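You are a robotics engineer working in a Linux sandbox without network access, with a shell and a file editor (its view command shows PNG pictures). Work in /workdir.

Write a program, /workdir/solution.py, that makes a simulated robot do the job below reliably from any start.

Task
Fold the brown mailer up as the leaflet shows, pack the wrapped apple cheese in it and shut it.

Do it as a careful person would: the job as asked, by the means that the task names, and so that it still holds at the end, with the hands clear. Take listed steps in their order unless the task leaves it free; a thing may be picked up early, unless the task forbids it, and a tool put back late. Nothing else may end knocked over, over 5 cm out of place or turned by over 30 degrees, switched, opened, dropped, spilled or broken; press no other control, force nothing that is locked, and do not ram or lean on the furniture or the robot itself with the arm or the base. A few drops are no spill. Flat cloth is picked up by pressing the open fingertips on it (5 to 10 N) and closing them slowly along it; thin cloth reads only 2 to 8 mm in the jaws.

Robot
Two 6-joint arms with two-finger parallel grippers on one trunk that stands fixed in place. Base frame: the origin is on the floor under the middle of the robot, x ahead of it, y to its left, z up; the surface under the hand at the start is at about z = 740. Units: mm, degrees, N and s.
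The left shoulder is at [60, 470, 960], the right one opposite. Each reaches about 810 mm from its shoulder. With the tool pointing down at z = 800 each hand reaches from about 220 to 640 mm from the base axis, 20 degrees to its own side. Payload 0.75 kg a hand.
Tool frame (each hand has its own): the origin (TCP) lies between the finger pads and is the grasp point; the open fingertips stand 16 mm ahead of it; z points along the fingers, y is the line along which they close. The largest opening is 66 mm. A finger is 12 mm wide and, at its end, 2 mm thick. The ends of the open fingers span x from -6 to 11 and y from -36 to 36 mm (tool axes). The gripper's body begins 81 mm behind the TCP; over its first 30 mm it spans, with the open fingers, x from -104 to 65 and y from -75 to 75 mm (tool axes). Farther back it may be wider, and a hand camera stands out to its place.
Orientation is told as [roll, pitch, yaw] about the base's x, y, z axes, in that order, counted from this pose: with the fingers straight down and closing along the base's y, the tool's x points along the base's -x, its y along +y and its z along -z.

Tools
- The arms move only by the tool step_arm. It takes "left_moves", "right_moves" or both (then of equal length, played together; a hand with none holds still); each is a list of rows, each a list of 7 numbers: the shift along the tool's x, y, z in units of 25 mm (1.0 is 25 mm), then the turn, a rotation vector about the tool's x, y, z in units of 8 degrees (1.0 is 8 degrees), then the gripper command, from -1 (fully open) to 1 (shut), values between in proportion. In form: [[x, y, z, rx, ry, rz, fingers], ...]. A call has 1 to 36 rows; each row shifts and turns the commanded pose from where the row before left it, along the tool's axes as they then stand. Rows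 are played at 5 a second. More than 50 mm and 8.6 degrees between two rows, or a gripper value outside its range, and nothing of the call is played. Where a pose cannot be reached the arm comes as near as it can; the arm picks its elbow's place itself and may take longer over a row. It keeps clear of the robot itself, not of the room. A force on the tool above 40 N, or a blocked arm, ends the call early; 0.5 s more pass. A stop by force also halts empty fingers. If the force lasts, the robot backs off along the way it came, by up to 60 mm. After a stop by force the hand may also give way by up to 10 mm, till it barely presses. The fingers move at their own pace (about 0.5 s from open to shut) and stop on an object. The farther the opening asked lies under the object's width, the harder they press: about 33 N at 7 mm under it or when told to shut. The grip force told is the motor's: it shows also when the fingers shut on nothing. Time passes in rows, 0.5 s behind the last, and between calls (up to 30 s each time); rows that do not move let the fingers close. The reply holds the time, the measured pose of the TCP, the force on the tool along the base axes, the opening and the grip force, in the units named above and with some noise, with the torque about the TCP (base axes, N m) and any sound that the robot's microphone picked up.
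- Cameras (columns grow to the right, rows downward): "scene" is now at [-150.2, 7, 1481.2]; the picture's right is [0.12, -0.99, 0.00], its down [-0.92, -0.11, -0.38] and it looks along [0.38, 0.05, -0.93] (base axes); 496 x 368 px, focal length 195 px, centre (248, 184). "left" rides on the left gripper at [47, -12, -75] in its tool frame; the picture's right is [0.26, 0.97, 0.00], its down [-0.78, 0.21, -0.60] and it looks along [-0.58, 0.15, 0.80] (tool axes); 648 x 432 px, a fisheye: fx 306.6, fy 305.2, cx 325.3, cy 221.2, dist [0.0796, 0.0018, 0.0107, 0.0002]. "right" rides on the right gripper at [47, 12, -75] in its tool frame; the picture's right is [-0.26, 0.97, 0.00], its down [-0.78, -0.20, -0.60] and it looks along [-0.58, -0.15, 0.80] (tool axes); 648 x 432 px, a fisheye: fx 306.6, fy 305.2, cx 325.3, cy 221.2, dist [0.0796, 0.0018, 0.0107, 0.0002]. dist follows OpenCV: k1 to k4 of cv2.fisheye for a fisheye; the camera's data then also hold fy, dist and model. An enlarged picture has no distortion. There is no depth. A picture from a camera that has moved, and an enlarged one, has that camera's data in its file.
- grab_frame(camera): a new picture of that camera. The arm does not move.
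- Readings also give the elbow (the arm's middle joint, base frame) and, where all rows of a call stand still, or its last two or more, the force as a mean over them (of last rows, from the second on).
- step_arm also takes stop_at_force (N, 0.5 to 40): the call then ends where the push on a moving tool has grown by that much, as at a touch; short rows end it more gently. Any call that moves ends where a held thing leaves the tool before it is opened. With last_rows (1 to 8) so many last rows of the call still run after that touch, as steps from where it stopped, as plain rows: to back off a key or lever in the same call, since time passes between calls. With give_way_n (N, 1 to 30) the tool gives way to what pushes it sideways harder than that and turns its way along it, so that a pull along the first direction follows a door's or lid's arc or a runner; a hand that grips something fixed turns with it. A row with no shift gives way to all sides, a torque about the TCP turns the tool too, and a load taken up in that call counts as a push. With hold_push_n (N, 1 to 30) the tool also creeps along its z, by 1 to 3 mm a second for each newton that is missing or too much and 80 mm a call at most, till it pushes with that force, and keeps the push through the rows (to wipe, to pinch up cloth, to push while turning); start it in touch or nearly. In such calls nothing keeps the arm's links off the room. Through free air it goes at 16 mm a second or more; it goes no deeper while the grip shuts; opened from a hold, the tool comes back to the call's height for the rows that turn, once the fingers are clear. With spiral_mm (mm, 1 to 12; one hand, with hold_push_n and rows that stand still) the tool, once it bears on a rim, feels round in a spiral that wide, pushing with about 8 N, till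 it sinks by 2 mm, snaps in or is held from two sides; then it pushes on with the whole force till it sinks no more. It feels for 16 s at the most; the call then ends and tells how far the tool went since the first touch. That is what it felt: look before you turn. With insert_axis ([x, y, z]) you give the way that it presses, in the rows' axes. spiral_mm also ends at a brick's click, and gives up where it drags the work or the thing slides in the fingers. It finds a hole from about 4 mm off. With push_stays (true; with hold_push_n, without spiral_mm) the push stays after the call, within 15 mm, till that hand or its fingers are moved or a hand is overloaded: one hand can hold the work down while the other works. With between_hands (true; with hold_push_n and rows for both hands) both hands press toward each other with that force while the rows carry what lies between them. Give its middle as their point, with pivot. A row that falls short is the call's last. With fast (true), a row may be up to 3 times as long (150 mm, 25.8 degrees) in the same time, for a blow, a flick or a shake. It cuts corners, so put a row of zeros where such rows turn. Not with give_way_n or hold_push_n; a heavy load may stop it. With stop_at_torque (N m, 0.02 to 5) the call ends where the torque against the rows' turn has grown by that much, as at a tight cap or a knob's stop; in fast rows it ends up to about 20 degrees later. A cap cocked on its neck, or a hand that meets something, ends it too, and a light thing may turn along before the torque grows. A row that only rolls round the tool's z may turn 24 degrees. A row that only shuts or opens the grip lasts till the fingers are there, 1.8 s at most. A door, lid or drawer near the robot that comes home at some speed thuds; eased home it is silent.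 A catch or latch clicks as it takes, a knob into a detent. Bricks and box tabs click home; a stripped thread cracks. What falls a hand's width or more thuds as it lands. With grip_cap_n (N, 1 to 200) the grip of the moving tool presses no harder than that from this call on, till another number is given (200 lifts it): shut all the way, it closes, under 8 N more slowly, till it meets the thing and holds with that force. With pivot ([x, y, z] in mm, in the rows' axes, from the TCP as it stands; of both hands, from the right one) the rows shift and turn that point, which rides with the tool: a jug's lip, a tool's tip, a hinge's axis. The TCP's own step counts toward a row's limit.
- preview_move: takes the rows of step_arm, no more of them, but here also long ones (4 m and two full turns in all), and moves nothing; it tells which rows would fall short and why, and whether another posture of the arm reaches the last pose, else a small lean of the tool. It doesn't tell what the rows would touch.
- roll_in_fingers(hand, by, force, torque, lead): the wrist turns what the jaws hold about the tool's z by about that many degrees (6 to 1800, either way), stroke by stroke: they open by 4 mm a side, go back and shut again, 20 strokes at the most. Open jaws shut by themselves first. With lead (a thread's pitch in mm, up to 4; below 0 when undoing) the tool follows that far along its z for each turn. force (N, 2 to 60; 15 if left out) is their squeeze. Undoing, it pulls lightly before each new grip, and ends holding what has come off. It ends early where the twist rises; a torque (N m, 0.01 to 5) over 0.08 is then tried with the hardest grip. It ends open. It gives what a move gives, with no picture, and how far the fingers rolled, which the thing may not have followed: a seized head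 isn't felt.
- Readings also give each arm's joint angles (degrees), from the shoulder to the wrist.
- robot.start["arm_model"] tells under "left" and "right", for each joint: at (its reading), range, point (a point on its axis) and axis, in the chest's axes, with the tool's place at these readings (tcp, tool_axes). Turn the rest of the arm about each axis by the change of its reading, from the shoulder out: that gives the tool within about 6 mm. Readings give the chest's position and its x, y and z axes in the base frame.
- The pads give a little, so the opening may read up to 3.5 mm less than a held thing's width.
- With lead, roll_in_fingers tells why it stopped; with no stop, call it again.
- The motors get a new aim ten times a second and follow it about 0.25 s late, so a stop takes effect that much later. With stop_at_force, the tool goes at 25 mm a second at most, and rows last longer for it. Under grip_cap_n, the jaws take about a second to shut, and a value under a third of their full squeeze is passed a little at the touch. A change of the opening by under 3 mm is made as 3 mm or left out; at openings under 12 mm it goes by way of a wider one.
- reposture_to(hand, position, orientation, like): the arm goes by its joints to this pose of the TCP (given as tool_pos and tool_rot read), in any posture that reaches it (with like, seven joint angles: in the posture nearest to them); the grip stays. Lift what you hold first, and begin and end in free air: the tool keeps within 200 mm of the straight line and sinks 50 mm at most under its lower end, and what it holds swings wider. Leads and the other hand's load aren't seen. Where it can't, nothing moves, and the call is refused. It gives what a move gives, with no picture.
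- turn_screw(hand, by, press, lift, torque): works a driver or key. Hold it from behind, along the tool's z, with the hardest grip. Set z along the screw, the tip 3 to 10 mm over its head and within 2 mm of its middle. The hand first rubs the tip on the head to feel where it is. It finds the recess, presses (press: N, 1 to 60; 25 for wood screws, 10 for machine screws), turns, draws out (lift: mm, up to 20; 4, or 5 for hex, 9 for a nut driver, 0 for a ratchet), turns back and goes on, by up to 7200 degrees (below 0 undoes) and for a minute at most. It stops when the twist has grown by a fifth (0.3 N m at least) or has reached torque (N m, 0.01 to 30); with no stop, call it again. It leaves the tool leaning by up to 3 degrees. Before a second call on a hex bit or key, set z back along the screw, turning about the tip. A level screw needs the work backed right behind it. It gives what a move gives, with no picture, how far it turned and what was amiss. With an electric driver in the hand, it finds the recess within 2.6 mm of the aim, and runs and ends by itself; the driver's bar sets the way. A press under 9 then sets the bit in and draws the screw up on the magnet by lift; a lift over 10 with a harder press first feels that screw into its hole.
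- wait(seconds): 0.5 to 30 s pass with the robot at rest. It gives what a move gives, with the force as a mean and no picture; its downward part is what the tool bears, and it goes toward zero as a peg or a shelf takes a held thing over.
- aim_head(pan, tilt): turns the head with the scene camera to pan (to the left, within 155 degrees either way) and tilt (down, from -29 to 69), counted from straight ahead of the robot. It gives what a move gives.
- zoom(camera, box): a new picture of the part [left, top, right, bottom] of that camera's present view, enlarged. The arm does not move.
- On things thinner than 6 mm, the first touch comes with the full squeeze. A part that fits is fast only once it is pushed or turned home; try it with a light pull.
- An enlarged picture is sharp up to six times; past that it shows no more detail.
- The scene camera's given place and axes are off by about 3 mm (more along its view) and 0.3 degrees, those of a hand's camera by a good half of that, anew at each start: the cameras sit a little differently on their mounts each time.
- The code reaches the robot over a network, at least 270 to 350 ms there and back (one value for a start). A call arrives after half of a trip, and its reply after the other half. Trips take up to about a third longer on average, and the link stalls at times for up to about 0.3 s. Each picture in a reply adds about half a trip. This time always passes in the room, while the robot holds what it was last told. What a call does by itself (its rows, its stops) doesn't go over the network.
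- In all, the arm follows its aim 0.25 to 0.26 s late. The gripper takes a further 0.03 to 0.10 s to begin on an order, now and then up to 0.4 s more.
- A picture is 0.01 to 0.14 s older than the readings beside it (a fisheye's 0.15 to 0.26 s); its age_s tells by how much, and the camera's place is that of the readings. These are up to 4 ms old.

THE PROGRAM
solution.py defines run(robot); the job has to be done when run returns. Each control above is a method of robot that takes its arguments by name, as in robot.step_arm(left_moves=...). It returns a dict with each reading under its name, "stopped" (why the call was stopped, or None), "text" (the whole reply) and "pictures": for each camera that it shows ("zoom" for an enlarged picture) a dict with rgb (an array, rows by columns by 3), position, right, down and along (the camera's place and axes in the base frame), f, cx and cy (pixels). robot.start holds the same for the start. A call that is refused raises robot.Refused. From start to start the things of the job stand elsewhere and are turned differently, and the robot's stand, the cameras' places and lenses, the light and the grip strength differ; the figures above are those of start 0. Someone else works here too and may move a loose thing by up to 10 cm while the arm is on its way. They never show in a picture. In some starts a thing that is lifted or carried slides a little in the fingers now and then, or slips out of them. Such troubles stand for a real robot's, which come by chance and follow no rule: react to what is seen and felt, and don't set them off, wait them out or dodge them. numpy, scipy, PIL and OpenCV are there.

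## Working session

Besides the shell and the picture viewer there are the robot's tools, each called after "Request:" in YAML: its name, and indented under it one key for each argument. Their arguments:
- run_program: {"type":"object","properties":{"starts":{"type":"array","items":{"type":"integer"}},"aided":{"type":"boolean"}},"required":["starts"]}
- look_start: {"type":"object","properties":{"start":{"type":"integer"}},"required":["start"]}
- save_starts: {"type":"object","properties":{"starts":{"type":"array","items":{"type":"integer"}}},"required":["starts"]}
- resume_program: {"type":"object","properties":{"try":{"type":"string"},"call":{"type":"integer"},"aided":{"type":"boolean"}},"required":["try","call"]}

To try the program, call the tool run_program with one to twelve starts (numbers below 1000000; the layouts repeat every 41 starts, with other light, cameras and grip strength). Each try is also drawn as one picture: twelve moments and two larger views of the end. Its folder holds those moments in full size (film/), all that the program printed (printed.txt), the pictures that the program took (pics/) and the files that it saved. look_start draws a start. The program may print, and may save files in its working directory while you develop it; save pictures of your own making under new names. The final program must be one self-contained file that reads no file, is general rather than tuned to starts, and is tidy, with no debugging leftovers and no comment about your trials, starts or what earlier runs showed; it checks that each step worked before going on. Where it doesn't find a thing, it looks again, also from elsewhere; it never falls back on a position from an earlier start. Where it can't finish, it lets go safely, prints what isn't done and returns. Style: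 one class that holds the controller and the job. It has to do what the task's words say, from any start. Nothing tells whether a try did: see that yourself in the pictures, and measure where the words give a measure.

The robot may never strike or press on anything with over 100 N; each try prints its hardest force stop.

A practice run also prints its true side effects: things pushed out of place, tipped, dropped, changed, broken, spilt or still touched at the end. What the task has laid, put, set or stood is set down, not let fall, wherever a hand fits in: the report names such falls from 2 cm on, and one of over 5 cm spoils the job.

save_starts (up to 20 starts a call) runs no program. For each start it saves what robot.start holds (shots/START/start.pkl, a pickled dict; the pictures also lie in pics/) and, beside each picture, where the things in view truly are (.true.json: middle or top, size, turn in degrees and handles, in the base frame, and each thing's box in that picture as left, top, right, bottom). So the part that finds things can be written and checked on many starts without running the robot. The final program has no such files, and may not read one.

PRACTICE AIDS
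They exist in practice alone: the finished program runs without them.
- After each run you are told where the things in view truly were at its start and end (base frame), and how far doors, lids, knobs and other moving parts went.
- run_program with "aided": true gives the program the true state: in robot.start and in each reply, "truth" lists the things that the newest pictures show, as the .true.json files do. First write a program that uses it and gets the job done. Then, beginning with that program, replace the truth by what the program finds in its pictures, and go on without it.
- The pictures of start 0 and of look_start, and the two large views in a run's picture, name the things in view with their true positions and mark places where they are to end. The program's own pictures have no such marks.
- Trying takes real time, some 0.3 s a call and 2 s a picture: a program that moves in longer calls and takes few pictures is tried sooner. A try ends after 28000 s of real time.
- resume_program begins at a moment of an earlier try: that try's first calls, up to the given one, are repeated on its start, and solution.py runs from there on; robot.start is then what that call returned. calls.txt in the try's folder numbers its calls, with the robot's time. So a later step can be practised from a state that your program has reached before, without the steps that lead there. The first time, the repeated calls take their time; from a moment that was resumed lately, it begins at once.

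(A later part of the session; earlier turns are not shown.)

```bash
cd /workdir && sed -n 850,1290p core.py
```

```text
            best, to_beat = None, 0.56
            for start in self.guesses(reach):
                seen, agreement = refine(view, recognise([view, *other_views], start, free))
                if agreement > to_beat:
                    best, to_beat = seen, agreement + 0.04
                if agreement > 0.7:
                    break
            if best:
                self.mailer = best
                return view
        return None

    def search(self, name, see):
        """Looks for a thing again and again, with the hands elsewhere and the head turned; gives what see gives."""
        for point, pan in SEARCH_POSES:
            self.move({side: [self.at(side, point, aim(0, 90), OPEN, free=True, place=ROBOT)] for side in HAND},
                      pace=45)
            self.call('aim_head', pan=pan, tilt=GAZE['tilt'] - 5)
            self.survey()
            found = see()
            self.call('aim_head', **GAZE)
            self.survey()
            if found:
                self.move({side: [self.idle(side)] for side in HAND}, pace=45)
                return found
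        raise Stopped(f'the {name} was not found')

    def find_cheese(self):
        return self.see_cheese() or self.search('cheese', self.see_cheese)

    def loose_folds(self):
        """The folds that can have moved: none that a latched wall holds, and no wall's top before it is creased."""
        if self.packed:
            return ['lid', 'tuck', 'left wing', 'right wing']
        held = [name.format(HAND[side]) for side in self.latched
                for name in ('{} outer', '{} top', '{} inner', '{} front ear', '{} back ear', 'front', 'back')]
        return [name for name in FOLDS if name not in held and ('top' not in name or self.attempts['fold_ears', LEFT])]

    def look(self):
        """Takes stock of the mailer and, until it is packed, of the cheese; the lid is also seen from the side."""
        free, other_views = self.loose_folds(), []
        if self.packed:
            self.stand_by(LEFT)
            self.move({RIGHT: [self.at(RIGHT, (-10, 165, 245), aim(-90, 76), OPEN, free=True)]}, pace=45)
            other_views.append(self.hand_view(RIGHT)[0])
            self.stand_by(RIGHT)
        view = (self.see_mailer(free, other_views)
                or self.search('mailer', lambda: self.see_mailer(free, other_views, reach=2.2)))
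        if self.angle('lid') < 15 and all(map(self.wall_stands, HAND)):
            self.packed = shows_cheese_inside(view, self.mailer)
        if not self.packed:
            self.find_cheese()

    def hand_view(self, side):
        """A hand's picture, with the camera placed as the calibration has it, and its mount on the tool."""
        view = self.grab(HAND[side])
        point, axes = self.read_pose(side)
        mount = (view['eye'] - point) @ axes, axes.T @ view['axes']
        eye, axes = self.camera_pose(side, self.read_joints(side), mount, self.calibration[side])
        return {**view, 'eye': eye, 'axes': axes}, mount

    def camera_pose(self, side, joints, mount, calibration):
        """Place and axes of a hand's camera."""
        point, axes = self.true_pose(side, joints, calibration)
        return point + axes @ (mount[0] + calibration[9:]), axes @ mount[1]

    def sight(self, side):
        """Finds from the blank in a hand's picture where that hand truly is, and refits the arm's calibration."""
        view, mount = self.hand_view(side)
        about, span = self.true_pose(side)[0], 12 + 45 / (1 + len(self.sightings[side]))
        change, information, agree, found = fit_camera(view, self.mailer, about, vec(10, 10, 10, 4, 4, 4), span)
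        if agree < 60 or agree < 0.8 * found:
            return False
        seen = shifted(view, about, change)
        spread = np.linalg.inv(information) + np.diag(vec(0.7, 0.7, 0.7, 0.15, 0.15, 0.15) ** 2)
        self.sightings[side].append((self.read_joints(side), mount, seen['eye'], seen['axes'], about - view['eye'],
                                     np.linalg.inv(np.linalg.cholesky(spread))))
        self.calibration[side] = least_squares(lambda values: self.sighting_errors(side, values),
                                               self.calibration[side], loss='soft_l1', f_scale=2).x
        return True

    def sighting_errors(self, side, calibration):
        """How far a calibration is from zero and from explaining each sighting."""
        errors = [calibration / CALIBRATION_SPREAD]
        for joints, mount, seen_eye, seen_axes, lever, weight in self.sightings[side]:
            eye, axes = self.camera_pose(side, joints, mount, calibration)
            rotation = axes @ seen_axes.T
            errors.append(weight @ np.r_[eye - seen_eye + rotation @ lever - lever, turn_of(rotation)])
        return np.concatenate(errors)

    # ------------------------------------------------------------ common moves

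    def reaches(self, side, goal):
        return arm_joints(side, goal['point'] - self.calibration[side][6:9], goal['axes']) is not None

    def idle(self, side):
        """Where a hand waits out of the view: far to the side or, once the folding has begun, beside the mailer."""
        if self.work_place:
            return self.at(side, *STANDBY, OPEN, free=True, place=self.work_place)
        return self.at(side, (280, 470, 200), aim(0, 90), OPEN, free=True, place=ROBOT)

    def press(self, points, axes, force, opening=0, finger=0):
        """Sets fingertips down, each hand on its point of the card, and presses there; tells where they stand."""
        def go(rise, push, pace=25):
            self.move({side: [self.at(side, point + vec(0, 0, rise), axes[side], opening, finger, (0, 0, -push))]
                       for side, point in points.items()}, pace)

        points = {side: vec(*point, 2 * HALF + 6.5 * abs(axes[side][2, 0])) for side, point in points.items()}
        go(5, 0)
        self.settle(*points)
        go(0, 6, 4)
        for side in points:
            points[side] = self.fingertip(side, finger)
            goal = self.at(side, points[side], axes[side], opening, finger)
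            self.joints[side] = self.joints_for(side, goal['point'], goal['axes'])
        go(0, force)
        excess = max(np.linalg.norm(self.read(side, 'contact_force')) for side in points) - 28
        if excess > 1:
            go(0, force - excess)
        return points

    def squeeze(self, sides, opening, cap=200):
        """Opens or shuts the fingers where the hands stand, pressing no harder than the cap."""
        self.play({side: [(self.joints[side], opening, self.load[side])] for side in sides}, rest=3, grip_cap_n=cap)

    def lift(self, *sides, height=40, back=0):
        """Takes hands straight up, and back along their fingers."""
        poses = {side: self.true_pose(side) for side in sides}
        self.move({side: [{'point': point + share * (vec(0, 0, height) - back * axes[:, 2]), 'axes': axes,
                           'opening': self.opening[side], 'force': np.zeros(3), 'free': False} for share in (0.05, 1)]
                   for side, (point, axes) in poses.items()})

    # ------------------------------------------------------------ making room

    def get_ready(self):
        """Takes both hands out of the view and finds the blank, the cheese and the places to work at."""
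        for side in HAND:
            goal = self.idle(side)
            self.reposture(side, goal['point'], goal['axes'])
        for pan in (GAZE['pan'], 30, -20):
            self.call('aim_head', pan=pan, tilt=GAZE['tilt'])
            if self.find_blank(level=True):
                break
        else:
            raise Stopped('the blank was not found')
        self.find_cheese()
        self.choose_places()
        self.call('aim_head', **GAZE)

    def choose_places(self):
        """Where on the free table the blank is to lie, and where the cheese is to wait."""
        view = shifted(self.scene, *self.scene_error)
        cells = np.stack([MAP_X, MAP_Y, np.full_like(MAP_X, TABLE)], -1)
        free = table_map(view, 'table') > 0.5
        free |= first_hits(panel_frames(self.mailer), view['eye'], cells.reshape(-1, 3))[0].reshape(free.shape) >= 0
        free |= (abs(from_world(self.cheese, cells)[..., :2] - (12, 0)) < (88, 50)).all(-1)
        free = cv2.morphologyEx(free.astype(np.uint8), cv2.MORPH_CLOSE, np.ones((5, 5), np.uint8))
        room = cv2.erode(free, np.ones((int(160 / MAP_CELL), int(130 / MAP_CELL)), np.uint8)) > 0
        room &= (MAP_Y < -215) & (MAP_X < 610) & ((MAP_X > 570) | (MAP_Y < -420))
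        if not room.any():
            raise Stopped('there is no room for the cheese')
        cell = np.unravel_index(np.where(room, np.hypot(MAP_X - 590, MAP_Y + 310), np.inf).argmin(), room.shape)
        self.waiting = {'x': MAP_X[cell], 'y': MAP_Y[cell], 'heading': 0.0}

    def sight_from_afar(self, side):
        """A first calibration of a hand, from wherever it can see the blank."""
        shoulder = JOINT_STEPS[0, :2] * (1, -side)
        way = vec(self.mailer['x'] + 40, self.mailer['y']) - shoulder
        place = {**self.mailer, 'heading': np.degrees(np.arctan2(way[1], way[0]))}
        for offset in range(60, 400, 30):
            goal = self.at(side, (-offset, 0, 150), aim(0, 80), OPEN, free=True, place=place)
            if self.reaches(side, goal):
                self.move({side: [goal]}, pace=45)
                if self.find_blank() and self.sight(side):
                    return
        raise Stopped(f'the {HAND[side]} hand does not see the blank')

    def grasp_cheese(self):
        """Looks at the cheese from just above until it lies as expected, takes it by its long sides; gives the grip."""
        for _ in range(5):
            place = {**self.cheese, 'heading': (self.cheese['heading'] + 60) % 180 - 60}
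            grip = aim(0, np.interp(place['x'], (220, 310), (108, 80)))
            self.move({RIGHT: [self.at(RIGHT, (0, 0, 110), grip, OPEN, free=True, place=place),
                               self.at(RIGHT, (0, 0, 55), grip, OPEN, place=place)]}, pace=35)
            self.settle(RIGHT)
            view = self.hand_view(RIGHT)[0]
            seen, agree = fit_cheese(view, place, 40)
            if agree < 30:
                self.lift(RIGHT, height=100)
                self.move({RIGHT: [self.idle(RIGHT)]}, pace=45)
                self.find_cheese()
                continue
            self.cheese = seen
            if distance(seen, place) > 20:
                continue
            self.move({RIGHT: [self.at(RIGHT, (0, 0, 42), grip, OPEN, place=seen)]})
            self.settle(RIGHT, within=1.2)
            self.move({RIGHT: [self.at(RIGHT, (0, 0, CHEESE_HOLD), grip, OPEN, place=seen)]}, pace=10)
            self.squeeze([RIGHT], 0, GENTLE)
            if self.holds_cheese():
                return grip
            self.squeeze([RIGHT], OPEN)
            self.lift(RIGHT, height=70)
        raise Stopped('the cheese could not be taken')

    def holds_cheese(self):
        return abs(self.read(RIGHT, 'width') - CHEESE[1]) < 7

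    def clear_cheese(self):
        """Moves the cheese, close over the table, to where it is out of the way of the folding."""
        if not self.sightings[RIGHT]:
            self.sight_from_afar(RIGHT)
        grip, start = self.grasp_cheese(), self.cheese
        corner = {**start, 'y': min(start['y'], self.waiting['y']), 'heading': 0}
        self.move({RIGHT: [self.at(RIGHT, (0, 0, CHEESE_HOLD + height), grip, force=(0, 0, 2.5), place=place)
                           for place, height in ((start, 10), (corner, 10), (self.waiting, 10))]},
                  pace=20, carrying=True)
        self.move({RIGHT: [self.at(RIGHT, (0, 0, CHEESE_HOLD - 1), grip, place=self.waiting)]}, pace=5)
        self.squeeze([RIGHT], OPEN)
        self.cheese = self.waiting
        self.lift(RIGHT, height=70)
        self.move({RIGHT: [self.idle(RIGHT)]}, pace=45)
        self.find_cheese()

    def sliding_axes(self, points):
        """Two hands lean apart; a single one trails behind its way."""
        lean = -40 if len(points) == 2 else 40
        return {side: turn(0, 0, -side * self.mailer['heading'] * 0.7) @ aim(lean, 81, lean) for side in points}

    def slide(self, points, axes, stations):
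        """Draws the mailer over the table, by way of these places, with the fingertips that press on it."""
        last = self.mailer
        for station in stations:
            start, end = (vec(*map(place.get, PLACE)) for place in (last, station))
            for values in np.linspace(start, end, 2 + int(np.linalg.norm((end - start) * (1, 1, 2.4)) / 70))[1:]:
                place, ways = dict(zip(PLACE, values)), {}
                for side, point in points.items():
                    point[2] = self.fingertip(side)[2]
                    way = from_world(place, to_world(last, point, side), side) - point
                    force = -5 * way / max(np.linalg.norm(way), 8) - (0, 0, 10)
                    ways[side] = [self.at(side, point, axes[side], force=force, place=stage) for stage in (last, place)]
                self.move(ways, pace=15)
                last = place
        self.mailer = {**self.mailer, **last}
        self.lift(*points, height=115 - min(point[2] for point in points.values()))

    def place_blank(self):
        """Draws the blank to the middle with the left hand and squares it up with both."""
        misses = 0
        for _ in range(7):
            self.find_blank()
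            off = distance(self.mailer, FLAT_PLACE)
            if off < 14 and abs(self.mailer['heading']) < 3:
                return
            if off > 90:
                ahead = max(np.clip(80 + self.mailer['heading'], 55, 115), min(350 - self.mailer['x'], 150))
                points = {LEFT: (ahead, 10)}
            else:
                points = {side: (np.clip(side * self.mailer['heading'] * 3, 0, 95), 130) for side in HAND}
            height = 110 + 30 * (misses % 3)
            self.move({side: [self.at(side, (*point, height), self.sliding_axes(points)[side], OPEN, free=True)]
                       for side, point in points.items()}, pace=45)
            before = self.mailer
            self.find_blank()
            if distance(self.mailer, before) > 10 or not all([self.sight(side) for side in points]):
                misses += 1
                continue
            axes, nearer = self.sliding_axes(points), {**self.mailer, 'x': FLAT_PLACE['x'] + 15}
            self.move({side: [self.at(side, (*point, 28), axes[side])] for side, point in points.items()})
            self.slide(self.press(points, axes, 10), axes,
                       [FLAT_PLACE] if len(points) == 2 else [nearer, {**nearer, 'y': FLAT_PLACE['y']}])
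        raise Stopped('the blank could not be laid in the middle')

    def calibrate(self):
        """Shows the blank to both hands in the postures that they will work in."""
        for point, axes in (((0, 140, 100), aim(-90, 85, -90)), ((0, 150, 70), aim(-90, 60, -90)),
                            ((0, 230, 60), aim(-90, 40, -90)), ((120, 170, 80), aim(-75, 45, -100)),
                            ((-10, 150, 110), aim(-20, 75, 10))):
            self.move({side: [self.at(side, point, axes, OPEN, free=True)] for side in HAND}, pace=40)
            self.find_blank()
            for side in HAND:
                self.sight(side)
        if min(map(len, self.sightings.values())) < 4:
            raise Stopped('the hands could not be calibrated')
        ahead = max(self.true_pose(side)[0][0] - self.read_pose(side)[0][0] for side in HAND)
        self.work_place = {'x': WORK_X + max(ahead, -4), 'y': 0.0, 'heading': 0.0}
        self.stand_by()

    # ------------------------------------------------------------ folding

    def angle(self, name, side=None):
        """The angle of a fold as last seen; 0 is flat."""
        return self.mailer.get(f'{HAND[side]} {name}' if side else name, 0)

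    def expect(self, side=None, **angles):
        """Notes the angles that a step should have left; the next look starts from them."""
        self.mailer = {**self.mailer, **{f'{HAND[side]} {name}' if side else name: angles[name] for name in angles}}

    def stand_by(self, *sides):
        self.move({side: [self.at(side, *STANDBY, OPEN, free=True)] for side in sides or HAND}, pace=45)

    def recover(self):
        """After a stop: lets go, draws both hands back and up, and makes their commands known again."""
        for side in HAND:
            with suppress(Stopped):
                self.reposture(side, *self.read_pose(side))
            width = self.read(side, 'width')
            self.opening[side] = min(width + 14, OPEN) if width > 1 else 0
        self.play({side: [(self.joints[side], self.opening[side], self.load[side])] for side in HAND},
                  rest=3, grip_cap_n=200)
        for side in sorted(HAND, key=lambda side: -self.true_pose(side)[0][2]):
            for height, back in ((9, 3), (3, 25), (0, 30), (35, 0), (35, 0), (35, 0)):
                with suppress(Stopped):
                    if self.true_pose(side)[0][2] < TABLE + (220 if back else 150):
                        self.lift(side, height=height, back=back)
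            goal = self.idle(side)
            self.reposture(side, goal['point'], goal['axes'])

    def hold(self, side, point, dip, opening, force=18):
        """Holds the mailer down with two fingertips; tells where they stand."""
        axes = aim(-90, dip)
        self.move({side: [self.at(side, (point[0], point[1] + 40, 85), axes, opening, free=True),
                          self.at(side, (*point, 25), axes, opening)]}, pace=40)
        return self.press({side: point}, {side: axes}, force, opening)[side]

    def let_go(self, side):
        """Takes a hand that holds the mailer down away to the side."""
        self.lift(side, height=30)
        point = self.fingertip(side)
        self.move({side: [self.at(side, point + vec(0, 30, 50), aim(-90, 55), self.opening[side]),
                          self.at(side, *STANDBY, OPEN, free=True)]}, pace=40)

    def grip_flap(self, side, heel, outward, axes, finger, span):
        """Presses one fingertip, the heel, down by a flat flap's crease and grips the flap's edge with the other.

        The opening tells where the heel stands; it is set down anew until the opening lies within the span.
        """
        press, grip = CREASE_FORCES[self.repeats % len(CREASE_FORCES)]
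        self.move({side: [self.at(side, (*heel, 70), axes, OPEN, finger, free=True)]}, pace=40)
        for tries_left in (3, 2, 1, 0):
            self.press({side: heel}, {side: axes}, press, OPEN, finger)
            self.squeeze([side], FLAP_SQUEEZE, grip)
            width = self.read(side, 'width')
            if span[0] < width < span[1] or not tries_left:
                break
            self.squeeze([side], OPEN)
            if width > FLAP_SQUEEZE + 2:
                stands = (self.fingertip(side, finger)[:2] - heel) @ outward
                heel = heel + vec(*outward) * (stands + width - np.mean(span))
            self.lift(side, height=10)
        return press

    def crease(self, side, fold, heel, outward, upright, span=FLAP_SPAN):
        """Lifts a flat flap by tipping the hand that grips it over its heel, so that the flap stays a little raised."""
        def tipped(by):
            return turn(*by * np.cross((*outward, 0), (0, 0, 1))) @ upright

        def tip_over(*angles):
            width = self.read(side, 'width')
            way = [self.at(side, heel, tipped(by), width, finger, (0, 0, -press)) for by in angles]
            self.move({side: [{**goal, 'opening': FLAP_SQUEEZE} for goal in way]}, pace=10)
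            return self.read(side, 'width') > FLAP_SQUEEZE + 5

        finger, peak = -int(np.sign(upright[:2, 1] @ outward)), 45
        press = self.grip_flap(side, heel, outward, tipped(-1.9), finger, span)
        heel = self.fingertip(side, finger)
        while peak > 30 and not self.reaches(side, self.at(side, heel, tipped(peak + 3), 57, finger)):
            peak -= 2
        if tip_over(-1.9, -1.9, -1.2, -0.7, 0, 1, 3, 7) and tip_over(20, 30):
            heel[2] = self.fingertip(side, finger)[2]
            if tip_over(peak, peak, peak):
                self.expect(**{fold: 18})
                tip_over(20)
        self.squeeze([side], OPEN)
        self.lift(side, height=70)
        self.stand_by(side)

    def crease_inner_wall(self, side):
        self.crease(side, f'{HAND[side]} inner', (0, 169), (0, 1), aim(0, 90))

    def crease_back_ear(self):
        self.crease(LEFT, 'left back ear', (88, 92), (0, 1), aim(0, 83))

    def crease_front_wall(self):
        self.crease(LEFT, 'front', (-63.7, 76), (-1, 0), aim(-90, 90), STIFF_FLAP_SPAN)

    def raise_back_wall(self):
        """Takes the left back ear by its faces, lifts the back wall by it and leaves the ear straight."""
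        def grip(wall, ear, opening=0, back=0):
            angles = {'back': wall, 'left back ear': ear}
            return self.by_faces(LEFT, 'left back ear', (97, 122), angles, aim(-128, 0, -90), opening, back)

        def under(*point):
            return self.at(LEFT, point, aim(-115, 30, -90), OPEN, 1)

        self.hold(RIGHT, (-24, 20), 52, 50)
        self.move({LEFT: [approach(under(114, 175, 45)), under(112, 166, 9)]}, pace=35)
        self.settle(LEFT)
        self.move({LEFT: [under(106, 148, 8), under(97, 122, 8), grip(0, 39, 8)]}, pace=8)
        self.squeeze([LEFT], 0)
        self.move({LEFT: [grip(wall, np.interp(wall, (20, 90), (39, 8))) for wall in np.linspace(0, 90, 12)]},
                  pace=12, rest=20)
        self.move({LEFT: [grip(*angles) for angles in ((88, -5), (80, -18), (68, -18), (54, -5))]}, pace=14)
        self.squeeze([LEFT], 20)
        self.move({LEFT: [grip(54, -5, 20, 60)]})
        self.expect(LEFT, **{'back ear': 0})
        self.stand_by(LEFT)
        self.let_go(RIGHT)

    def press_base_down(self):
        """Brings a blank that has rocked over onto its lid back onto its base."""
        self.hold(RIGHT, (-8, 125), 58, 0, 8)
        self.let_go(RIGHT)

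    def behind_lid(self, angle, inset=72):
        """The shut fingertips behind the lid, just above its crease, with the back wall at this angle."""
        axes = aim(np.interp(angle, (45, 90, 150), (-90, -110, -100)), np.interp(angle, (45, 100, 150), (18, 16, 36)),
                   np.interp(angle, (45, 100), (-35, 0)))
        return self.against(LEFT, 'lid', (np.interp(angle, (70, 130), (150, 138)), inset), {'back': angle}, axes)

    def overbend_back_wall(self):
        """Bends the back wall far over, so that it springs back to upright."""
        first = self.angle('back') - 12
        self.hold(RIGHT, (-12, 152), 46, 62, 24)
        self.move({LEFT: [approach(self.behind_lid(first + 5, 190)), self.behind_lid(first, 160)]}, pace=40)
        self.move({LEFT: [self.behind_lid(first, 112), self.behind_lid(first + 10)]}, pace=12)
        self.swing(LEFT, self.behind_lid, first + 10, peak=156, last=88, push=6, dwell=20)
        self.move({LEFT: [self.behind_lid(72), self.behind_lid(72, 180)]})
        self.stand_by(LEFT)
        self.let_go(RIGHT)

    def behind_front_wall(self, angle, gap=0):
        """The outer finger's pad on the front wall's edge or, once the wall leans in, its tip on the wall's face."""
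        axes = aim(-87, 62, 180)
        if angle >= 90:
            return self.against(LEFT, 'front', (-113.5, 68), {'front': angle}, axes, OPEN, 1, gap)
        edge = spot('front', (-124.5, 68, -HALF), {'front': angle})
        return self.at(LEFT, vec(edge[0] - gap, 68, max(edge[2] - 11, 6)), axes, OPEN, 1)

    def overbend_front_wall(self):
        """Bends the front wall far over, so that it springs back to upright."""
```

```bash
cd /workdir && sed -n 1290,1710p core.py
```

```text
        """Bends the front wall far over, so that it springs back to upright."""
        self.hold(RIGHT, (41, -5), 52, 22)
        first = self.angle('front')
        start = self.behind_front_wall(first, 9)
        self.move({LEFT: [approach(start, vec(0, 30, 70)), start]}, pace=35)
        self.settle(LEFT)
        self.move({LEFT: [{**self.behind_front_wall(first), 'force': vec(4, 0, 0)}]}, pace=6)
        self.swing(LEFT, self.behind_front_wall, first, peak=164, last=84, push=7, dwell=20, bias=vec(4, 0, 0))
        self.move({LEFT: [self.behind_front_wall(80, 10)]})
        self.lift(LEFT, height=60)
        self.stand_by(LEFT)
        self.let_go(RIGHT)

    def shift_mailer(self):
        """Draws the part-folded mailer to its place; each hand presses where the panels on its side leave room."""
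        points, axes = {}, self.sliding_axes(HAND)
        for side in HAND:
            if self.wall_stands(side):
                axes[side] = aim(-90 if self.angle('wing', side) > 50 else -72, 52, -90)
                points[side] = self.hold_on_wall(side, 12, axes[side])
            elif self.angle('outer', side) > 10:
                points[side], axes[side] = self.hold_inside(side, 10, 18), INSIDE_AXES
            elif self.angle('back') > 55 or self.angle('front') > 55:
                points[side], axes[side] = self.hold(side, (-8, 125), 58, 0, 11), aim(-90, 58)
            else:
                point = np.clip(300 - self.mailer['x'] + 2.3 * side * self.mailer['heading'], 0, 30), 132
                self.move({side: [self.at(side, (*point, 110), axes[side], free=True),
                                  self.at(side, (*point, 28), axes[side])]}, pace=40)
                points.update(self.press({side: point}, axes, 10))
        self.slide(points, axes, [self.due_place()])
        self.stand_by()

    def swing(self, side, pose, first, peak, last, push, dwell=1.5, bias=0):
        """Bends a panel: the hand follows pose(angle) to the peak, or till it meets too much force, and eases back."""
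        def stroke(start, end):
            way = []
            for angle in np.linspace(start, end, 2 + int(abs(end - start) / 7)):
                goal, ahead = pose(angle), pose(angle + 1)['tip']
                share = np.clip((angle - min(first, last) if end > start else angle - last) / (peak - last), 0, 1)
                along = (ahead - goal['tip']) / np.linalg.norm(ahead - goal['tip'])
                way.append({**goal, 'force': share * push * along + (1 - share) * bias * (end > start), 'angle': angle})
            return way[1:]

        way = stroke(first, peak)
        while way:
            count = len(way) - 4 if len(way) < 8 else 4
            part, way = way[:max(count, 1)], way[max(count, 1):]
            self.move({side: part}, pace=12)
            if np.linalg.norm(self.read(side, 'contact_force')) > 23:
                break
        self.call('wait', seconds=dwell)
        self.move({side: stroke(part[-1]['angle'], min(last, part[-1]['angle'] - 25))}, pace=16)

    def against(self, side, panel, point, angles, axes, opening=0, finger=0, gap=0):
        """A waypoint that lays a fingertip on the outer face of a panel, at a point of the flat blank."""
        middle = spot(panel, (*point, 0), angles)
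        normal = spot(panel, (*point, -1), angles) - middle
        return self.at(side, middle + normal * (HALF + gap + abs(normal @ axes) @ (6, 1.5, 0)), axes, opening, finger)

    def behind_ear(self, side, wall, angle, gap=0):
        """The shut fingertips behind an ear, high enough to clear the side wall; the ear's wall gives as it turns."""
        ear, end = f'left {wall} ear', 1 if wall == 'back' else -1
        azimuth = np.interp(angle, (0, 70, 150), (-108, -82, -64)) if wall == 'back' else -75
        axes = aim(azimuth, np.interp(angle, (20, 75), (39, 45)), -90)
        lean = np.interp(angle, (0, 40, 135), (self.angle(wall), 90, 84 if wall == 'back' else 98))
        height = 78 + np.clip(self.angle('inner', side) - 15, 0, 18)
        return self.against(side, ear, (end * height, 137), {wall: lean, ear: angle}, axes, gap=gap)

    def fold_ear(self, side, wall):
        """Pushes one ear far in, so that it springs back to stand along the side."""
        first = self.angle(f'{wall} ear', side)
        start = self.behind_ear(side, wall, first, 22)
        self.move({side: [approach(start, -65 * start['axes'][:, 2]), start]}, pace=35)
        self.swing(side, lambda angle: self.behind_ear(side, wall, angle), first - 12,
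                   peak=156 if wall == 'back' else 132, last=70, push=3, dwell=3)
        self.move({side: [self.at(side, (0, 175, 60), aim(-85, 45, -90))]})

    def fold_ears(self, side):
        """Turns in both ears of a side while the other hand holds the mailer."""
        self.hold(-side, (-8, 112), 54, 50)
        for wall in ('back', 'front'):
            if self.angle(f'{wall} ear', side) < 68:
                self.fold_ear(side, wall)
        self.stand_by(side)
        self.let_go(-side)

    def raise_side_wall(self, side):
        """Slips a finger under the creased end of a side wall, close up to the crease, and swings the wall up."""
        def folds(outer):
            return {'left outer': outer, 'left inner': self.angle('inner', side) + outer / 8}

        def axes(outer):
            return aim(-90, 30 + outer / 15, -90)

        first, point = self.angle('outer', side), (-10, 186)
        under = np.maximum(spot('left inner', (*point, -9), folds(first)), (-np.inf, 0, 7))
        way = [self.at(side, under + (0, *off), axes(first), OPEN, 1) for off in ((62, 33), (57, 1), (0, 0))]
        self.move({side: [approach(way[0]), way[1]]}, pace=35)
        self.settle(side)
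        self.move({side: way[2:]}, pace=12)
        self.swing(side, lambda outer: self.against(side, 'left inner', point, folds(outer), axes(outer), OPEN, 1),
                   first, peak=86, last=36, push=2)

    def crease_wall_top(self, side):
        """Takes the side wall by its faces down to its top crease and overbends that crease."""
        def grip(outer, dip, opening=0, back=0, press=0):
            axes = aim(-90, dip, 90)
            point = spot('left outer', (-16, 161.4, 0), {'left outer': outer}) - back * axes[:, 2]
            return self.at(side, point, axes, opening, force=(0, 0, -press))

        self.move({side: [self.at(side, (-16, 235, 125), aim(-90, 45, -90), OPEN), approach(grip(42, 76, 56, 90))]},
                  pace=40)
        self.move({side: [grip(46, 76, 56, 12)]})
        self.settle(side)
        self.move({side: [grip(46, 76, 50, -0.7), grip(46, 76, 14, -0.7)]}, pace=10, rest=2)
        self.squeeze([side], 0, 7)
        self.squeeze([side], 0)
        self.move({side: [grip(36, 90, 0, -1), grip(20, 108, 0, 0, 2), grip(10, 122, 0, 0, 4)]}, pace=12, rest=12)
        self.move({side: [grip(38, 110, 0, 3)]}, pace=12)
        self.squeeze([side], 24)
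        self.move({side: [grip(38, 110, 24, 100), self.at(side, (-16, 215, 150), aim(-90, 80, 90), 24)]}, pace=35)

    def over_side_wall(self, side, outer, rolled, gap=0):
        """The upper fingertip on the inner wall, the lower one backing the outer wall."""
        top = np.interp(rolled, (20, 75, 130, 180), (0, 55, 85, 90))
        dip = np.interp(outer + rolled, (150, 185, 220, 239, 246, 254, 269), (37, 60, 77, 88, 95, 95, 91))
        angles = {'left outer': outer, 'left top': top, 'left inner': rolled - top}
        axes = aim(-90, dip, -90, WALL_LEAN)
        point = WALL_GRIP, np.interp(outer + rolled, (105, 158, 195), (197, 206, 215))
        behind = spot('left outer', (0, 120, -3), angles)
        normal = behind - spot('left outer', (0, 120, -2), angles)
        opening = (behind - spot('left inner', (*point, -2.5), angles)) @ normal / (axes[:, 1] @ normal)
        opening += np.interp(outer, (65, 82), (25, 0))
        return self.against(side, 'left inner', point, angles, axes, np.clip(opening, 0, OPEN), -1, gap)

    def astride(self, side, height, opening, press=0):
        """The fingers on either side of a standing side wall."""
        return self.at(side, (WALL_GRIP, 93, height), aim(-90, 90, -90, WALL_LEAN), opening, force=(0, 0, -press))

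    def roll_side_wall(self, side):
        """Stands the outer wall up and rolls the inner one over the ears; the other hand makes way midway."""
        def roll(first, last):
            self.move({side: [self.over_side_wall(side, np.interp(angle, (90, 150), (84, 89)), angle)
                              for angle in np.linspace(first, last, 2 + int((last - first) / 7))]}, pace=10)

        outer, rolled = self.angle('outer', side), self.angle('top', side) + self.angle('inner', side)
        start = self.over_side_wall(side, outer, rolled, 30)
        self.move({side: [approach(start, vec(0, 30 * side, 55)), start]}, pace=35)
        self.move({side: [self.over_side_wall(side, angle, rolled, gap)
                          for angle, gap in zip(np.linspace(outer, 84, 7), (4, 3, 2, 1, 0, 0, 0))]}, pace=14)
        roll(rolled, 130)
        self.leave_inside(-side)
        roll(130, 172)

    def latch_side_wall(self, side, clicks):
        """Squeezes the wall shut low down, then rubs its inner half down until the tabs click into their slots."""
        self.move({side: [self.astride(side, 22, 32)]}, pace=8)
        self.attempts['latch_side_wall', side] += 1
        for height, grip, push in ((12, 10, 17), (16, 10, 21), (20, 14, 23)):
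            self.move({side: [self.astride(side, height, 28)]}, pace=8)
            self.settle(side)
            self.squeeze([side], 0, 200)
            self.squeeze([side], 0, grip)
            self.move({side: [self.astride(side, 9, 0, push)]}, rest=3)
            self.move({side: [self.astride(side, self.fingertip(side)[2] + 1, 0)]})
            self.squeeze([side], 24)
            if self.clicks > clicks:
                self.latched.add(side)
                self.expect(side, outer=90, top=85, inner=95, **{'front ear': 90, 'back ear': 90})
                self.expect(front=89, back=88.5)
                break
        self.lift(side, height=90)

    def leave_inside(self, side):
        """Takes a hand that holds the floor out of the box."""
        self.lift(side, height=3)
        self.move({side: [self.at(side, point, INSIDE_AXES) for point in ((-17, 50, 85), (-17, 170, 110))]}, pace=35)

    def fold_side_wall(self, side):
        """Stands a side wall up, rolls it over the ears and latches it, from wherever an earlier attempt left it."""
        clicks = self.clicks
        if not self.wall_stands(side):
            self.hold_inside(-side)
            if self.angle('top', side) < 30:
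                self.raise_side_wall(side)
                self.crease_wall_top(side)
                self.see_mailer([f'{HAND[side]} {name}' for name in ('outer', 'top', 'inner')])
                if self.angle('top', side) < 30:
                    raise Stopped('the top of the wall is not creased')
            self.roll_side_wall(side)
        else:
            self.move({side: [approach(self.astride(side, 130, 36)), self.astride(side, 70, 36)]}, pace=35)
        self.latch_side_wall(side, clicks)
        self.stand_by()

    def hold_inside(self, side, force=18, inset=32):
        """Holds the box down by its floor; tells where the fingertips stand."""
        self.move({side: [self.at(side, (-14, 120, 120), INSIDE_AXES, free=True),
                          self.at(side, (-17, inset, 85), INSIDE_AXES)]}, pace=40)
        return self.press({side: (-17, inset)}, {side: INSIDE_AXES}, force)[side]

    # ------------------------------------------------------------ packing and shutting

    def pack_cheese(self):
        """Carries the cheese low to the box, lifts it over the side wall and sets it down inside."""
        grip = self.grasp_cheese()
        level = turn(0, 0, -90) @ grip
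        tilted = turn(0, -9, 0) @ level

        def holding(x, y, height, axes):
            return self.at(RIGHT, (x, y, CHEESE_HOLD + height), axes, force=(0, 0, 2.5))

        x, y, _ = self.fingertip(RIGHT)
        taken = turn(0, 0, self.mailer['heading'] - self.cheese['heading']) @ grip
        self.move({RIGHT: [holding(x, y, 14, taken), holding(x, max(y, 255), 14, taken), holding(-14, 255, 14, level),
                           holding(-14, 215, 14, level)]}, pace=20, carrying=True)
        try:
            self.move({RIGHT: [holding(-14, 200, 88, tilted), holding(-14, 0, 88, tilted), holding(-1, 0, 60, tilted),
                               holding(0, 0, 20, tilted)]}, pace=20, carrying=True)
        except Stopped:
            if self.holds_cheese():
                self.reposture(RIGHT, *self.read_pose(RIGHT))
                self.move({RIGHT: [holding(*self.fingertip(RIGHT)[:2], 100, tilted), holding(-14, 215, 100, tilted),
                                   holding(-14, 215, 2, level)]}, pace=15)
            raise
        self.move({RIGHT: [self.at(RIGHT, (0, 0, CHEESE_HOLD + 3), tilted)]}, pace=5, rest=2)
        self.squeeze([RIGHT], 63, GENTLE)
        way_out = (-4, 0, 45), (-16, 0, 100), (-16, 190, 125)
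        self.move({RIGHT: [self.at(RIGHT, point, tilted, 63) for point in way_out]})
        self.squeeze([RIGHT], OPEN)
        self.stand_by(RIGHT)

    def by_faces(self, side, panel, point, angles, axes, opening=0, back=0):
        """A waypoint with a panel between the fingers; point and axes are those in the flat blank."""
        frame, origin = panel_frame(panel, angles)
        return self.at(side, frame @ (vec(*point, 0) - back * axes[:, 2]) + origin, frame @ axes, opening)

    def fold_wings(self):
        """Takes a wing in each hand, turns both in and leads them into the box, which half shuts the lid."""
        def grip(side, lid, share, opening, back):
            wing = share * 90 + (1 - share) * self.angle('wing', side)
            angles = {'back': self.angle('back'), 'lid': lid, 'left wing': wing}
            return self.by_faces(side, 'left wing', (205, 121), angles, aim(-170, 0, -90), opening, back)

        def both(lid, share, opening=0, back=0):
            return {side: [grip(side, *values, opening, back) for values in np.broadcast(lid, share)] for side in HAND}

        lid = self.angle('lid')
        self.move({side: [approach(way[0])] for side, way in both(lid, 0, 40, 75).items()}, pace=35)
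        self.move(both(lid, 0, 40, 36))
        self.settle(*HAND)
        self.move(both(lid, 0, 40), pace=14)
        self.squeeze(HAND, 0)
        self.move(both(np.linspace(lid, min(lid, 8), 10), np.linspace(0, 1, 10)), pace=12)
        self.move(both(np.linspace(min(lid, 8), 61, 12), 1), pace=10, rest=10)
        self.squeeze(HAND, 16)
        self.move(both(60, 0.98, 16, 48), pace=14)
        self.move({side: [self.at(side, (-70, 170, 110), aim(0, 40), 16),
                          self.at(side, (-50, 210, 130), aim(0, 70), 16)] for side in HAND}, pace=35)
        self.stand_by()

    def crease_tuck(self):
        """Takes the tuck flap by its faces, from the side, and bends it down."""
        def grip(lid, tuck, opening=0, back=0):
            angles = {'back': self.angle('back'), 'lid': lid, 'tuck': tuck}
            return self.by_faces(LEFT, 'tuck', (280, 67), angles, aim(-90, 0, 90), opening, back)

        first = self.angle('lid'), self.angle('tuck')
        self.move({LEFT: [approach(grip(*first, 40, 110)), grip(*first, 40, 40)]}, pace=35)
        self.settle(LEFT)
        self.move({LEFT: [grip(*first, 40)]}, pace=14)
        self.squeeze([LEFT], 0)
        self.move({LEFT: [grip(*angles) for angles in np.linspace(first, (42, 94), 10)]}, pace=12, rest=12)
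        self.move({LEFT: [grip(*angles) for angles in np.linspace((42, 94), (36, 52), 5)]}, pace=12)
        self.squeeze([LEFT], 16)
        self.move({LEFT: [grip(36, 52, 16, 70)]})
        self.expect(lid=38, tuck=48)

    def over_lid(self, lid, tuck, gap=0, press=0):
        """One fingertip on the lid and the other on the tuck flap, astride their crease."""
        angles = {'back': self.angle('back'), 'lid': lid, 'tuck': tuck}
        upper = spot('lid', (226, 32, -HALF - 4 - gap), angles)
        lower = spot('tuck', (np.interp(lid, (56, 70), (283, 272)), 32, -HALF - 5 - gap), angles)
        span = upper - lower
        axes = turn(0, -np.degrees(np.arctan2(span[2], span[0])), 0) @ aim(-90, 30, 180)
        return self.at(LEFT, (upper + lower) / 2, turn(0, 0, -8) @ axes, min(np.linalg.norm(span), OPEN),
                       force=(np.interp(tuck, (60, 115), (0, 3)), 0, -press))

    def hold_on_wall(self, side, force, axes):
        """Holds the box down with shut fingertips on top of its side wall; tells where they stand."""
        def on_wall(inset, height, press=0):
            return self.at(side, (-5, inset, height), axes, force=(0, 0, -press))

        self.move({side: [approach(on_wall(135, 105))]}, pace=35)
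        for inset in (93.5, 91):
            self.move({side: [on_wall(inset + 8, 84), on_wall(inset, 75)]}, pace=14)
            self.settle(side, within=1.2)
            self.move({side: [on_wall(inset, 68, 6), on_wall(inset, 68, force)]}, pace=4)
            if self.fingertip(side)[2] > 61:
                return self.fingertip(side)
        raise Stopped('the box is not held')

    def shut_lid(self):
        """Bends the tuck flap in behind the front wall and presses the lid home."""
        def follow(start, end, press, rest=0):
            way = [self.over_lid(*angles, press=press) for angles in np.linspace(start, end, 6)]
            self.move({LEFT: way}, pace=8, rest=rest)

        lid, tuck = self.angle('lid'), min(self.angle('tuck'), 48)
        start = self.over_lid(lid, tuck, 12) if lid < 62 else self.over_lid(77, 0, 16)
        self.hold_on_wall(RIGHT, 17, aim(-90, 52, -90))
        self.move({LEFT: [approach(start, -50 * start['axes'][:, 2]), start]}, pace=35)
        self.settle(LEFT)
        if lid < 62:
            follow((lid, tuck), (54, 60), 0)
            follow((54, 60), (54, 121), 1)
            follow((54, 121), (70, 120), 3)
            follow((70, 90), (77, 0), 5)
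        follow((77, 0), (93, 0), 9, rest=10)
        self.lift(*HAND, height=50)
        self.stand_by()

    # ------------------------------------------------------------ the order of the work

    def rolled(self, side):
        """How far the inner wall is turned from the outer one."""
        return self.angle('top', side) + self.angle('inner', side)

    def wall_stands(self, side):
        return self.packed or side in self.latched or self.angle('outer', side) > 80 and self.rolled(side) > 160

    def wings_are_in(self):
        """A wing cannot pass through a side wall, so under a lowered lid any wing that hangs down is inside."""
        return min(self.angle('wing', side) for side in HAND) > np.interp(self.angle('lid'), (30, 62), (75, 30))

    def due_place(self):
        return FLAT_PLACE if self.angle('back') < 24 else self.work_place

    def out_of_place(self):
        """Whether the mailer lies too far from where both hands can work on it."""
        place = self.due_place()
        off = self.mailer['x'] - place['x'], self.mailer['y'] - place['y'], self.mailer['heading']
        return max(-off[0] / 12, off[0] / 18, abs(off[1]) / 24, abs(off[2]) / 6) > self.slack

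    def folding_step(self):
        """The step that is due on the way from the flat blank to the packed box."""
        angle, rubbed = self.angle, {side: self.attempts['latch_side_wall', side] for side in (RIGHT, LEFT)}
        open_sides = [side for side in sorted(rubbed, key=rubbed.get)
                      if not self.wall_stands(side) or side not in self.latched and rubbed[side] < 3]
        for side in open_sides:
            if angle('outer', side) + self.rolled(side) < 9:
                return 'crease_inner_wall', side
        if angle('back') < 24:
            return ('raise_back_wall',) if angle('back ear', LEFT) + 0.8 * angle('back') > 11 else ('crease_back_ear',)
        if angle('back') < 55 and angle('front') < 85 - 4 * self.attempts['overbend_front_wall',]:
            return ('overbend_front_wall',) if angle('front') > 11 else ('crease_front_wall',)
        if not self.attempts['fold_ears', LEFT] and angle('back') < 88 - 5 * self.attempts['overbend_back_wall',]:
            return 'overbend_back_wall',
        for side in open_sides[::-1]:
            if angle('outer', side) < 10 and min(angle('front ear', side), angle('back ear', side)) < 68:
                return 'fold_ears', side
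        return ('fold_side_wall', open_sides[0]) if open_sides else ('pack_cheese',)

    def shutting_step(self):
        """The step that is due once the box is packed; None when it is shut."""
        if not self.wings_are_in():
            return 'fold_wings',
        if self.angle('tuck') < (32 if self.angle('lid') < 62 else 72):
            return 'crease_tuck',
        return ('shut_lid',) if self.angle('back') + self.angle('lid') < 177 else None

    def next_step(self):
        """The step that is due, judged by what was last seen, with its arguments; None once the job is done."""
        if not self.waiting:
            return 'get_ready',
        if not self.packed and self.cheese['x'] < 545 and distance(self.cheese, self.waiting) > 35:
            return 'clear_cheese',
        if not self.work_place:
            return ('place_blank',) if self.out_of_place() else ('calibrate',)
        if self.angle('base'):
            return 'press_base_down',
        step = self.shutting_step() if self.packed else self.folding_step()
        wings_in_the_way = not self.wings_are_in() and min(self.angle('wing', side) for side in HAND) > 25
        return ('shift_mailer',) if step and self.out_of_place() and not wings_in_the_way else step

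    def do(self, name, *arguments):
        """Does one step, comes clear if it is cut short, and looks at what it has left."""
        self.slack = 2 if self.packed else 1
        try:
            getattr(self, name)(*arguments)
        except Stopped as problem:
            if 'reach' in str(problem):
                self.slack = 0.5
            print(f"{name.replace('_', ' ')} was cut short: {problem}")
            self.recover()
        if self.work_place:
            self.look()

    def run(self):
        """Does the steps that are due until the job is done, or lets go and tells what is left."""
        step = self.next_step()
        try:
            while step:
                self.repeats = self.attempts[step]
                if self.repeats >= (12 if step[0] == 'shift_mailer' else 6):
                    raise Stopped('it failed again and again')
                self.attempts[step] += 1
                self.do(*step)
                step = self.next_step()
        except (Stopped, ValueError, cv2.error) as problem:
            with suppress(Stopped):
                self.recover()
            print(f"Not done: {step[0].replace('_', ' ')} and all that follows it ({problem}).")
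        else:
            print('The mailer is folded and shut, with the cheese in it.')
            for side in HAND.keys() - self.latched:
                print(f'Not done: the tabs of the {HAND[side]} wall were not heard to click home.')


def run(robot):
    MailerJob(robot).run()
```

```bash
cd /workdir && cat harness.py && cat dev_solution.py && cat ls.py && ls runs/102_start215 | head -60 && ls runs/100_start215 | head
```

```text
import sys,pickle,glob,builtins,traceback,time
import numpy as np, core
from core import *
np.set_printoptions(precision=1,suppress=True,linewidth=200)
_f=[]
def log(*a):
    if not _f: _f.append(open('log.txt','w'))
    builtins.print(*[f'{x:.1f}' if isinstance(x,(float,np.floating)) else {k:round(float(v),1) if isinstance(v,(float,np.floating)) else v for k,v in x.items()} if isinstance(x,dict) else x for x in a],file=_f[0],flush=True)
core.print=log
class Dev(MailerJob):
    def __init__(s,robot,run=None):
        s.n=0; s.truth={}; s.rec=[]
        if run is None: super().__init__(robot)
        else:
            snaps=[pickle.load(open(f,'rb')) for f in glob.glob(f'/workdir/runs/{run}/snap*.pkl')]
            sn=min(snaps,key=lambda x:abs(x['readings']['time_s']-robot.start.get('time_s',x['readings']['time_s'])))
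            s.__dict__.update(sn); s.robot=robot; s.rec=[]; s.until=None; log('resumed at call',s.n,s.readings['time_s'],robot.start.get('time_s'))
        s.note(robot.start)
    def note(s,r):
        for t in r.get('truth') or []: s.truth[t['name'].replace('brown mailer','').strip() or 'base']=t
    def call(s,tool,**a):
        s.n+=1; r=super().call(tool,**a); s.note(r)
        if tool=='zoom': s.last_zoom=r['pictures']['zoom']
        if tool in('step_arm','reposture_to'):
            extra=[l[:170] for l in r['text'].split('\n') if l.strip() and not l.startswith(('left_','right_','time_s','chest','head pan','truth')) and 'joints allow' not in l and 'stops so far' not in l]
            if r['stopped'] or extra: log('   !',s.n,r['stopped'] or extra)
        return r
    def snap(s,name):
        s.call('wait',seconds=0.5)
        d={k:v for k,v in s.__dict__.items() if k not in('robot','rec')}; d['readings']={k:v for k,v in s.readings.items() if k!='pictures'}
        pickle.dump(d,open(f'snap{s.n}.pkl','wb')); log(f'== {name}: call {s.n} t {s.readings["time_s"]}',*[s.mailer[k] for k in('x','y','heading')])
    def sight(s,side):
        b=s.true_pose(side); ok=super().sight(side); a=s.true_pose(side)
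        ok and len(s.sightings[side])>1 or log('sight',HAND[side],ok,a[0]-b[0],s.calibration[side]); return ok
    def say(s,side,finger=0,*more):
        m=s.true_pose(side,s.joints[side])[0]
        log(s.n,HAND[side][0],'tip',s.fingertip(side,finger),'err',s.true_pose(side)[0]-m,'F',s.read(side,'contact_force'),'w',s.read(side,'width'),*more)
    def shot(s,P=(20,0,40),size=420):
        v=s.zoom(to_world(s.mailer,vec(*P)),size); s.angles(); return v
    def angles(s):
        b=s.truth.get('base')
        if b: log('   ang',s.n,{k.replace(' wall','').replace('left ','L').replace('right ','R'):round(t['now']) for k,t in s.truth.items() if 'now' in t and abs(t['now'])>1.5 and 'switch' not in k}.__repr__().replace("'",''),b['centre'],b['yaw']+90,b['tilt'])
    def true_state(s):
        b=s.truth['base']; m={'x':b['centre'][0],'y':b['centre'][1],'heading':b['yaw']+90}
        for k,t in s.truth.items():
            if 'now' in t and 'switch' not in k: m[k.replace('wall top','top').replace(' wall','').replace('lid wing','wing').replace(' flap','')]=t['now']
        return m
    def move(s,ways,pace=25,*a,**k):
        try: super().move(ways,pace,*a,**k)
        finally:
            if pace<20 or a or k:
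                for side in ways: s.say(side,1,s.fingertip(side,-1),sys._getframe(1).f_code.co_name)
    def squeeze(s,sides,opening,cap=200):
        super().squeeze(sides,opening,cap)
        for side in sides: s.say(side,1,s.fingertip(side,-1),'squeeze',opening,s.read(side,'grip_force'))
    def press(s,points,*a,**k):
        r=super().press(points,*a,**k)
        for side in points: s.say(side,0,'pressed')
        return r
    def see_cheese(s):
        b=s.cheese; ok=super().see_cheese()
        if not ok or b is None or distance(b,s.cheese)>5: log('  seen cheese',ok,s.cheese)
        return ok
    def closeup(s,side,P,half=90):
        v=s.hand_view(side)[0]; c=np.clip(project(v,to_world(s.mailer,vec(*P))),(half,half*.67),(648-half,432-half*.67))
        s.call('zoom',camera=HAND[side],box=[int(x) for x in np.r_[c-(half,half*.67),c+(half,half*.67)]])
    def see_mailer(s,*a,**k):
        prev=s.mailer
        try: return super().see_mailer(*a,**k)
        finally:
            if 'base' in s.truth:
                s.angles(); m=s.true_state(); pickle.dump((s.last_zoom,s.scene_error,prev,m,a[0],list(a[1]) if len(a)>1 else []),open(f'look{s.n}.pkl','wb'))
                if not hasattr(s,'bias'): s.bias={k:s.mailer[k]-m[k] for k in'xy'}
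                m={**m,**{k:m[k]+s.bias[k] for k in'xy'}}
                bad={k:f'{m.get(k,0):.0f}>{v:.0f}' for k,v in s.mailer.items() if abs(v-m.get(k,0))>(3 if k in('x','y') else 1.5 if k=='heading' else 12 if 'wing' in k or 'ear' in k or 'top' in k or 'inner' in k else 6) and not('ear' in k and m.get(k.split()[0]+' outer',0)>84)}
                if bad: log('   MISREAD',s.n,bad)
            else: log('   saw',s.n,{k.replace('left ','L').replace('right ','R'):round(v) for k,v in s.mailer.items() if abs(v)>3}.__repr__().replace("'",''))
    def peek(s,side): s.zoom(to_world(s.mailer,vec(0,95*side,40)),260); s.angles()
    def latch_side_wall(s,side,clicks):
        s.snap('before_latch'); s.peek(side); super().latch_side_wall(side,clicks); s.peek(side)
    def roll_side_wall(s,side):
        s.snap('before_roll'); super().roll_side_wall(side)
    def do(s,name,*a):
        log('>>',name,*a[:1])
        super().do(name,*a); s.snap(name)
        if s.until==name: raise SystemExit
    until=None; step=do
def guard(f):
    def run(robot):
        try: f(robot)
        except SystemExit: pass
        except Exception: log(traceback.format_exc()[-900:])
    return run
_refine=core.refine
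def refine(v,m):
    r=_refine(v,m)
    if r[1]<0.7: log('  seen mailer',r[1]*100)
    return r
core.refine=refine
import sys; sys.path.insert(0,'/workdir')
from harness import *
@guard
def run(robot): Dev(robot).run()
import re,glob,sys
for r in sorted(glob.glob('runs/07[5-8]*_*')+glob.glob('runs/089*')+glob.glob('runs/09[3-9]*')+glob.glob('runs/1*')):
    try: txt=open(r+'/log.txt').read()
    except: continue
    out=[]
    for b in txt.split('>> ')[1:]:
        if not b.startswith('fold_side') or 'latch_side' not in b: continue
        pre=re.findall(r'ang \d+ (\{.*\})',b.split('roll_side_wall')[0])
        g=lambda k:(re.search(r'[{ ]'+k+r': (\d+)',pre[-1]) or [0,'?'])[1] if pre else '?'
        t=b[b.index('latch_side'):]
        out.append(f"b{g('back')}f{g('front')}:{t.count('squeeze 24')}r{' '.join(re.findall('heard: .*',b)).count('click')}c")
    if out: print(r[5:],*out,end=' | ')
calls.txt
film
film.png
log.txt
look110.pkl
look129.pkl
look146.pkl
look166.pkl
look188.pkl
look204.pkl
look236.pkl
look261.pkl
look300.pkl
look343.pkl
look374.pkl
look406.pkl
look440.pkl
look461.pkl
look477.pkl
look495.pkl
look511.pkl
look532.pkl
look91.pkl
pics
printed.txt
snap113.pkl
snap132.pkl
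snap149.pkl
snap169.pkl
snap191.pkl
snap207.pkl
snap239.pkl
snap264.pkl
snap30.pkl
snap303.pkl
snap346.pkl
snap375.pkl
snap384.pkl
snap409.pkl
snap441.pkl
snap448.pkl
snap464.pkl
snap478.pkl
snap496.pkl
snap512.pkl
snap533.pkl
snap64.pkl
snap9.pkl
snap94.pkl
solution.py
calls.txt
film
film.png
pics
printed.txt
solution.py
```

```bash
cd /workdir && grep -n -i "peek\|before_roll\|before_latch\|^==" runs/102_start215/log.txt | cut -c1-330 | sed -n 1,70p
```

```text
3:== get_ready: call 9 t 12.3 374.8 112.8 18.1
12:== clear_cheese: call 30 t 50.0 374.8 113.1 18.1
26:== place_blank: call 64 t 98.0 310.5 32.1 2.4
29:== calibrate: call 94 t 134.6 310.7 32.1 2.4
40:== crease_inner_wall: call 113 t 174.7 311.0 32.6 2.4
51:== crease_inner_wall: call 132 t 214.5 310.2 32.6 2.5
62:== crease_back_ear: call 149 t 252.8 309.7 33.0 2.7
72:== raise_back_wall: call 169 t 305.7 311.9 35.1 1.6
83:== shift_mailer: call 191 t 344.7 389.8 2.9 1.3
94:== crease_front_wall: call 207 t 385.0 389.3 3.7 1.2
110:== overbend_front_wall: call 239 t 466.1 392.0 5.5 0.4
125:== overbend_back_wall: call 264 t 541.0 383.7 8.9 3.4
152:== fold_ears: call 303 t 621.3 385.3 11.0 3.2
179:== fold_ears: call 346 t 705.8 387.8 7.8 2.8
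199:== before_roll: call 375 t 769.9 388.0 7.0 3.0
204:== before_latch: call 384 t 795.5 388.0 7.0 3.0
220:== fold_side_wall: call 409 t 841.7 388.8 7.6 2.2
240:== before_roll: call 441 t 910.0 389.2 8.2 2.2
244:== before_latch: call 448 t 933.5 389.2 8.2 2.2
255:== fold_side_wall: call 464 t 967.7 391.0 9.6 2.4
265:== pack_cheese: call 478 t 1003.2 385.8 7.0 2.2
281:== fold_wings: call 496 t 1050.1 387.7 5.4 1.4
290:== crease_tuck: call 512 t 1091.0 391.0 5.5 1.3
301:== shut_lid: call 533 t 1145.0 391.1 5.6 1.4
```

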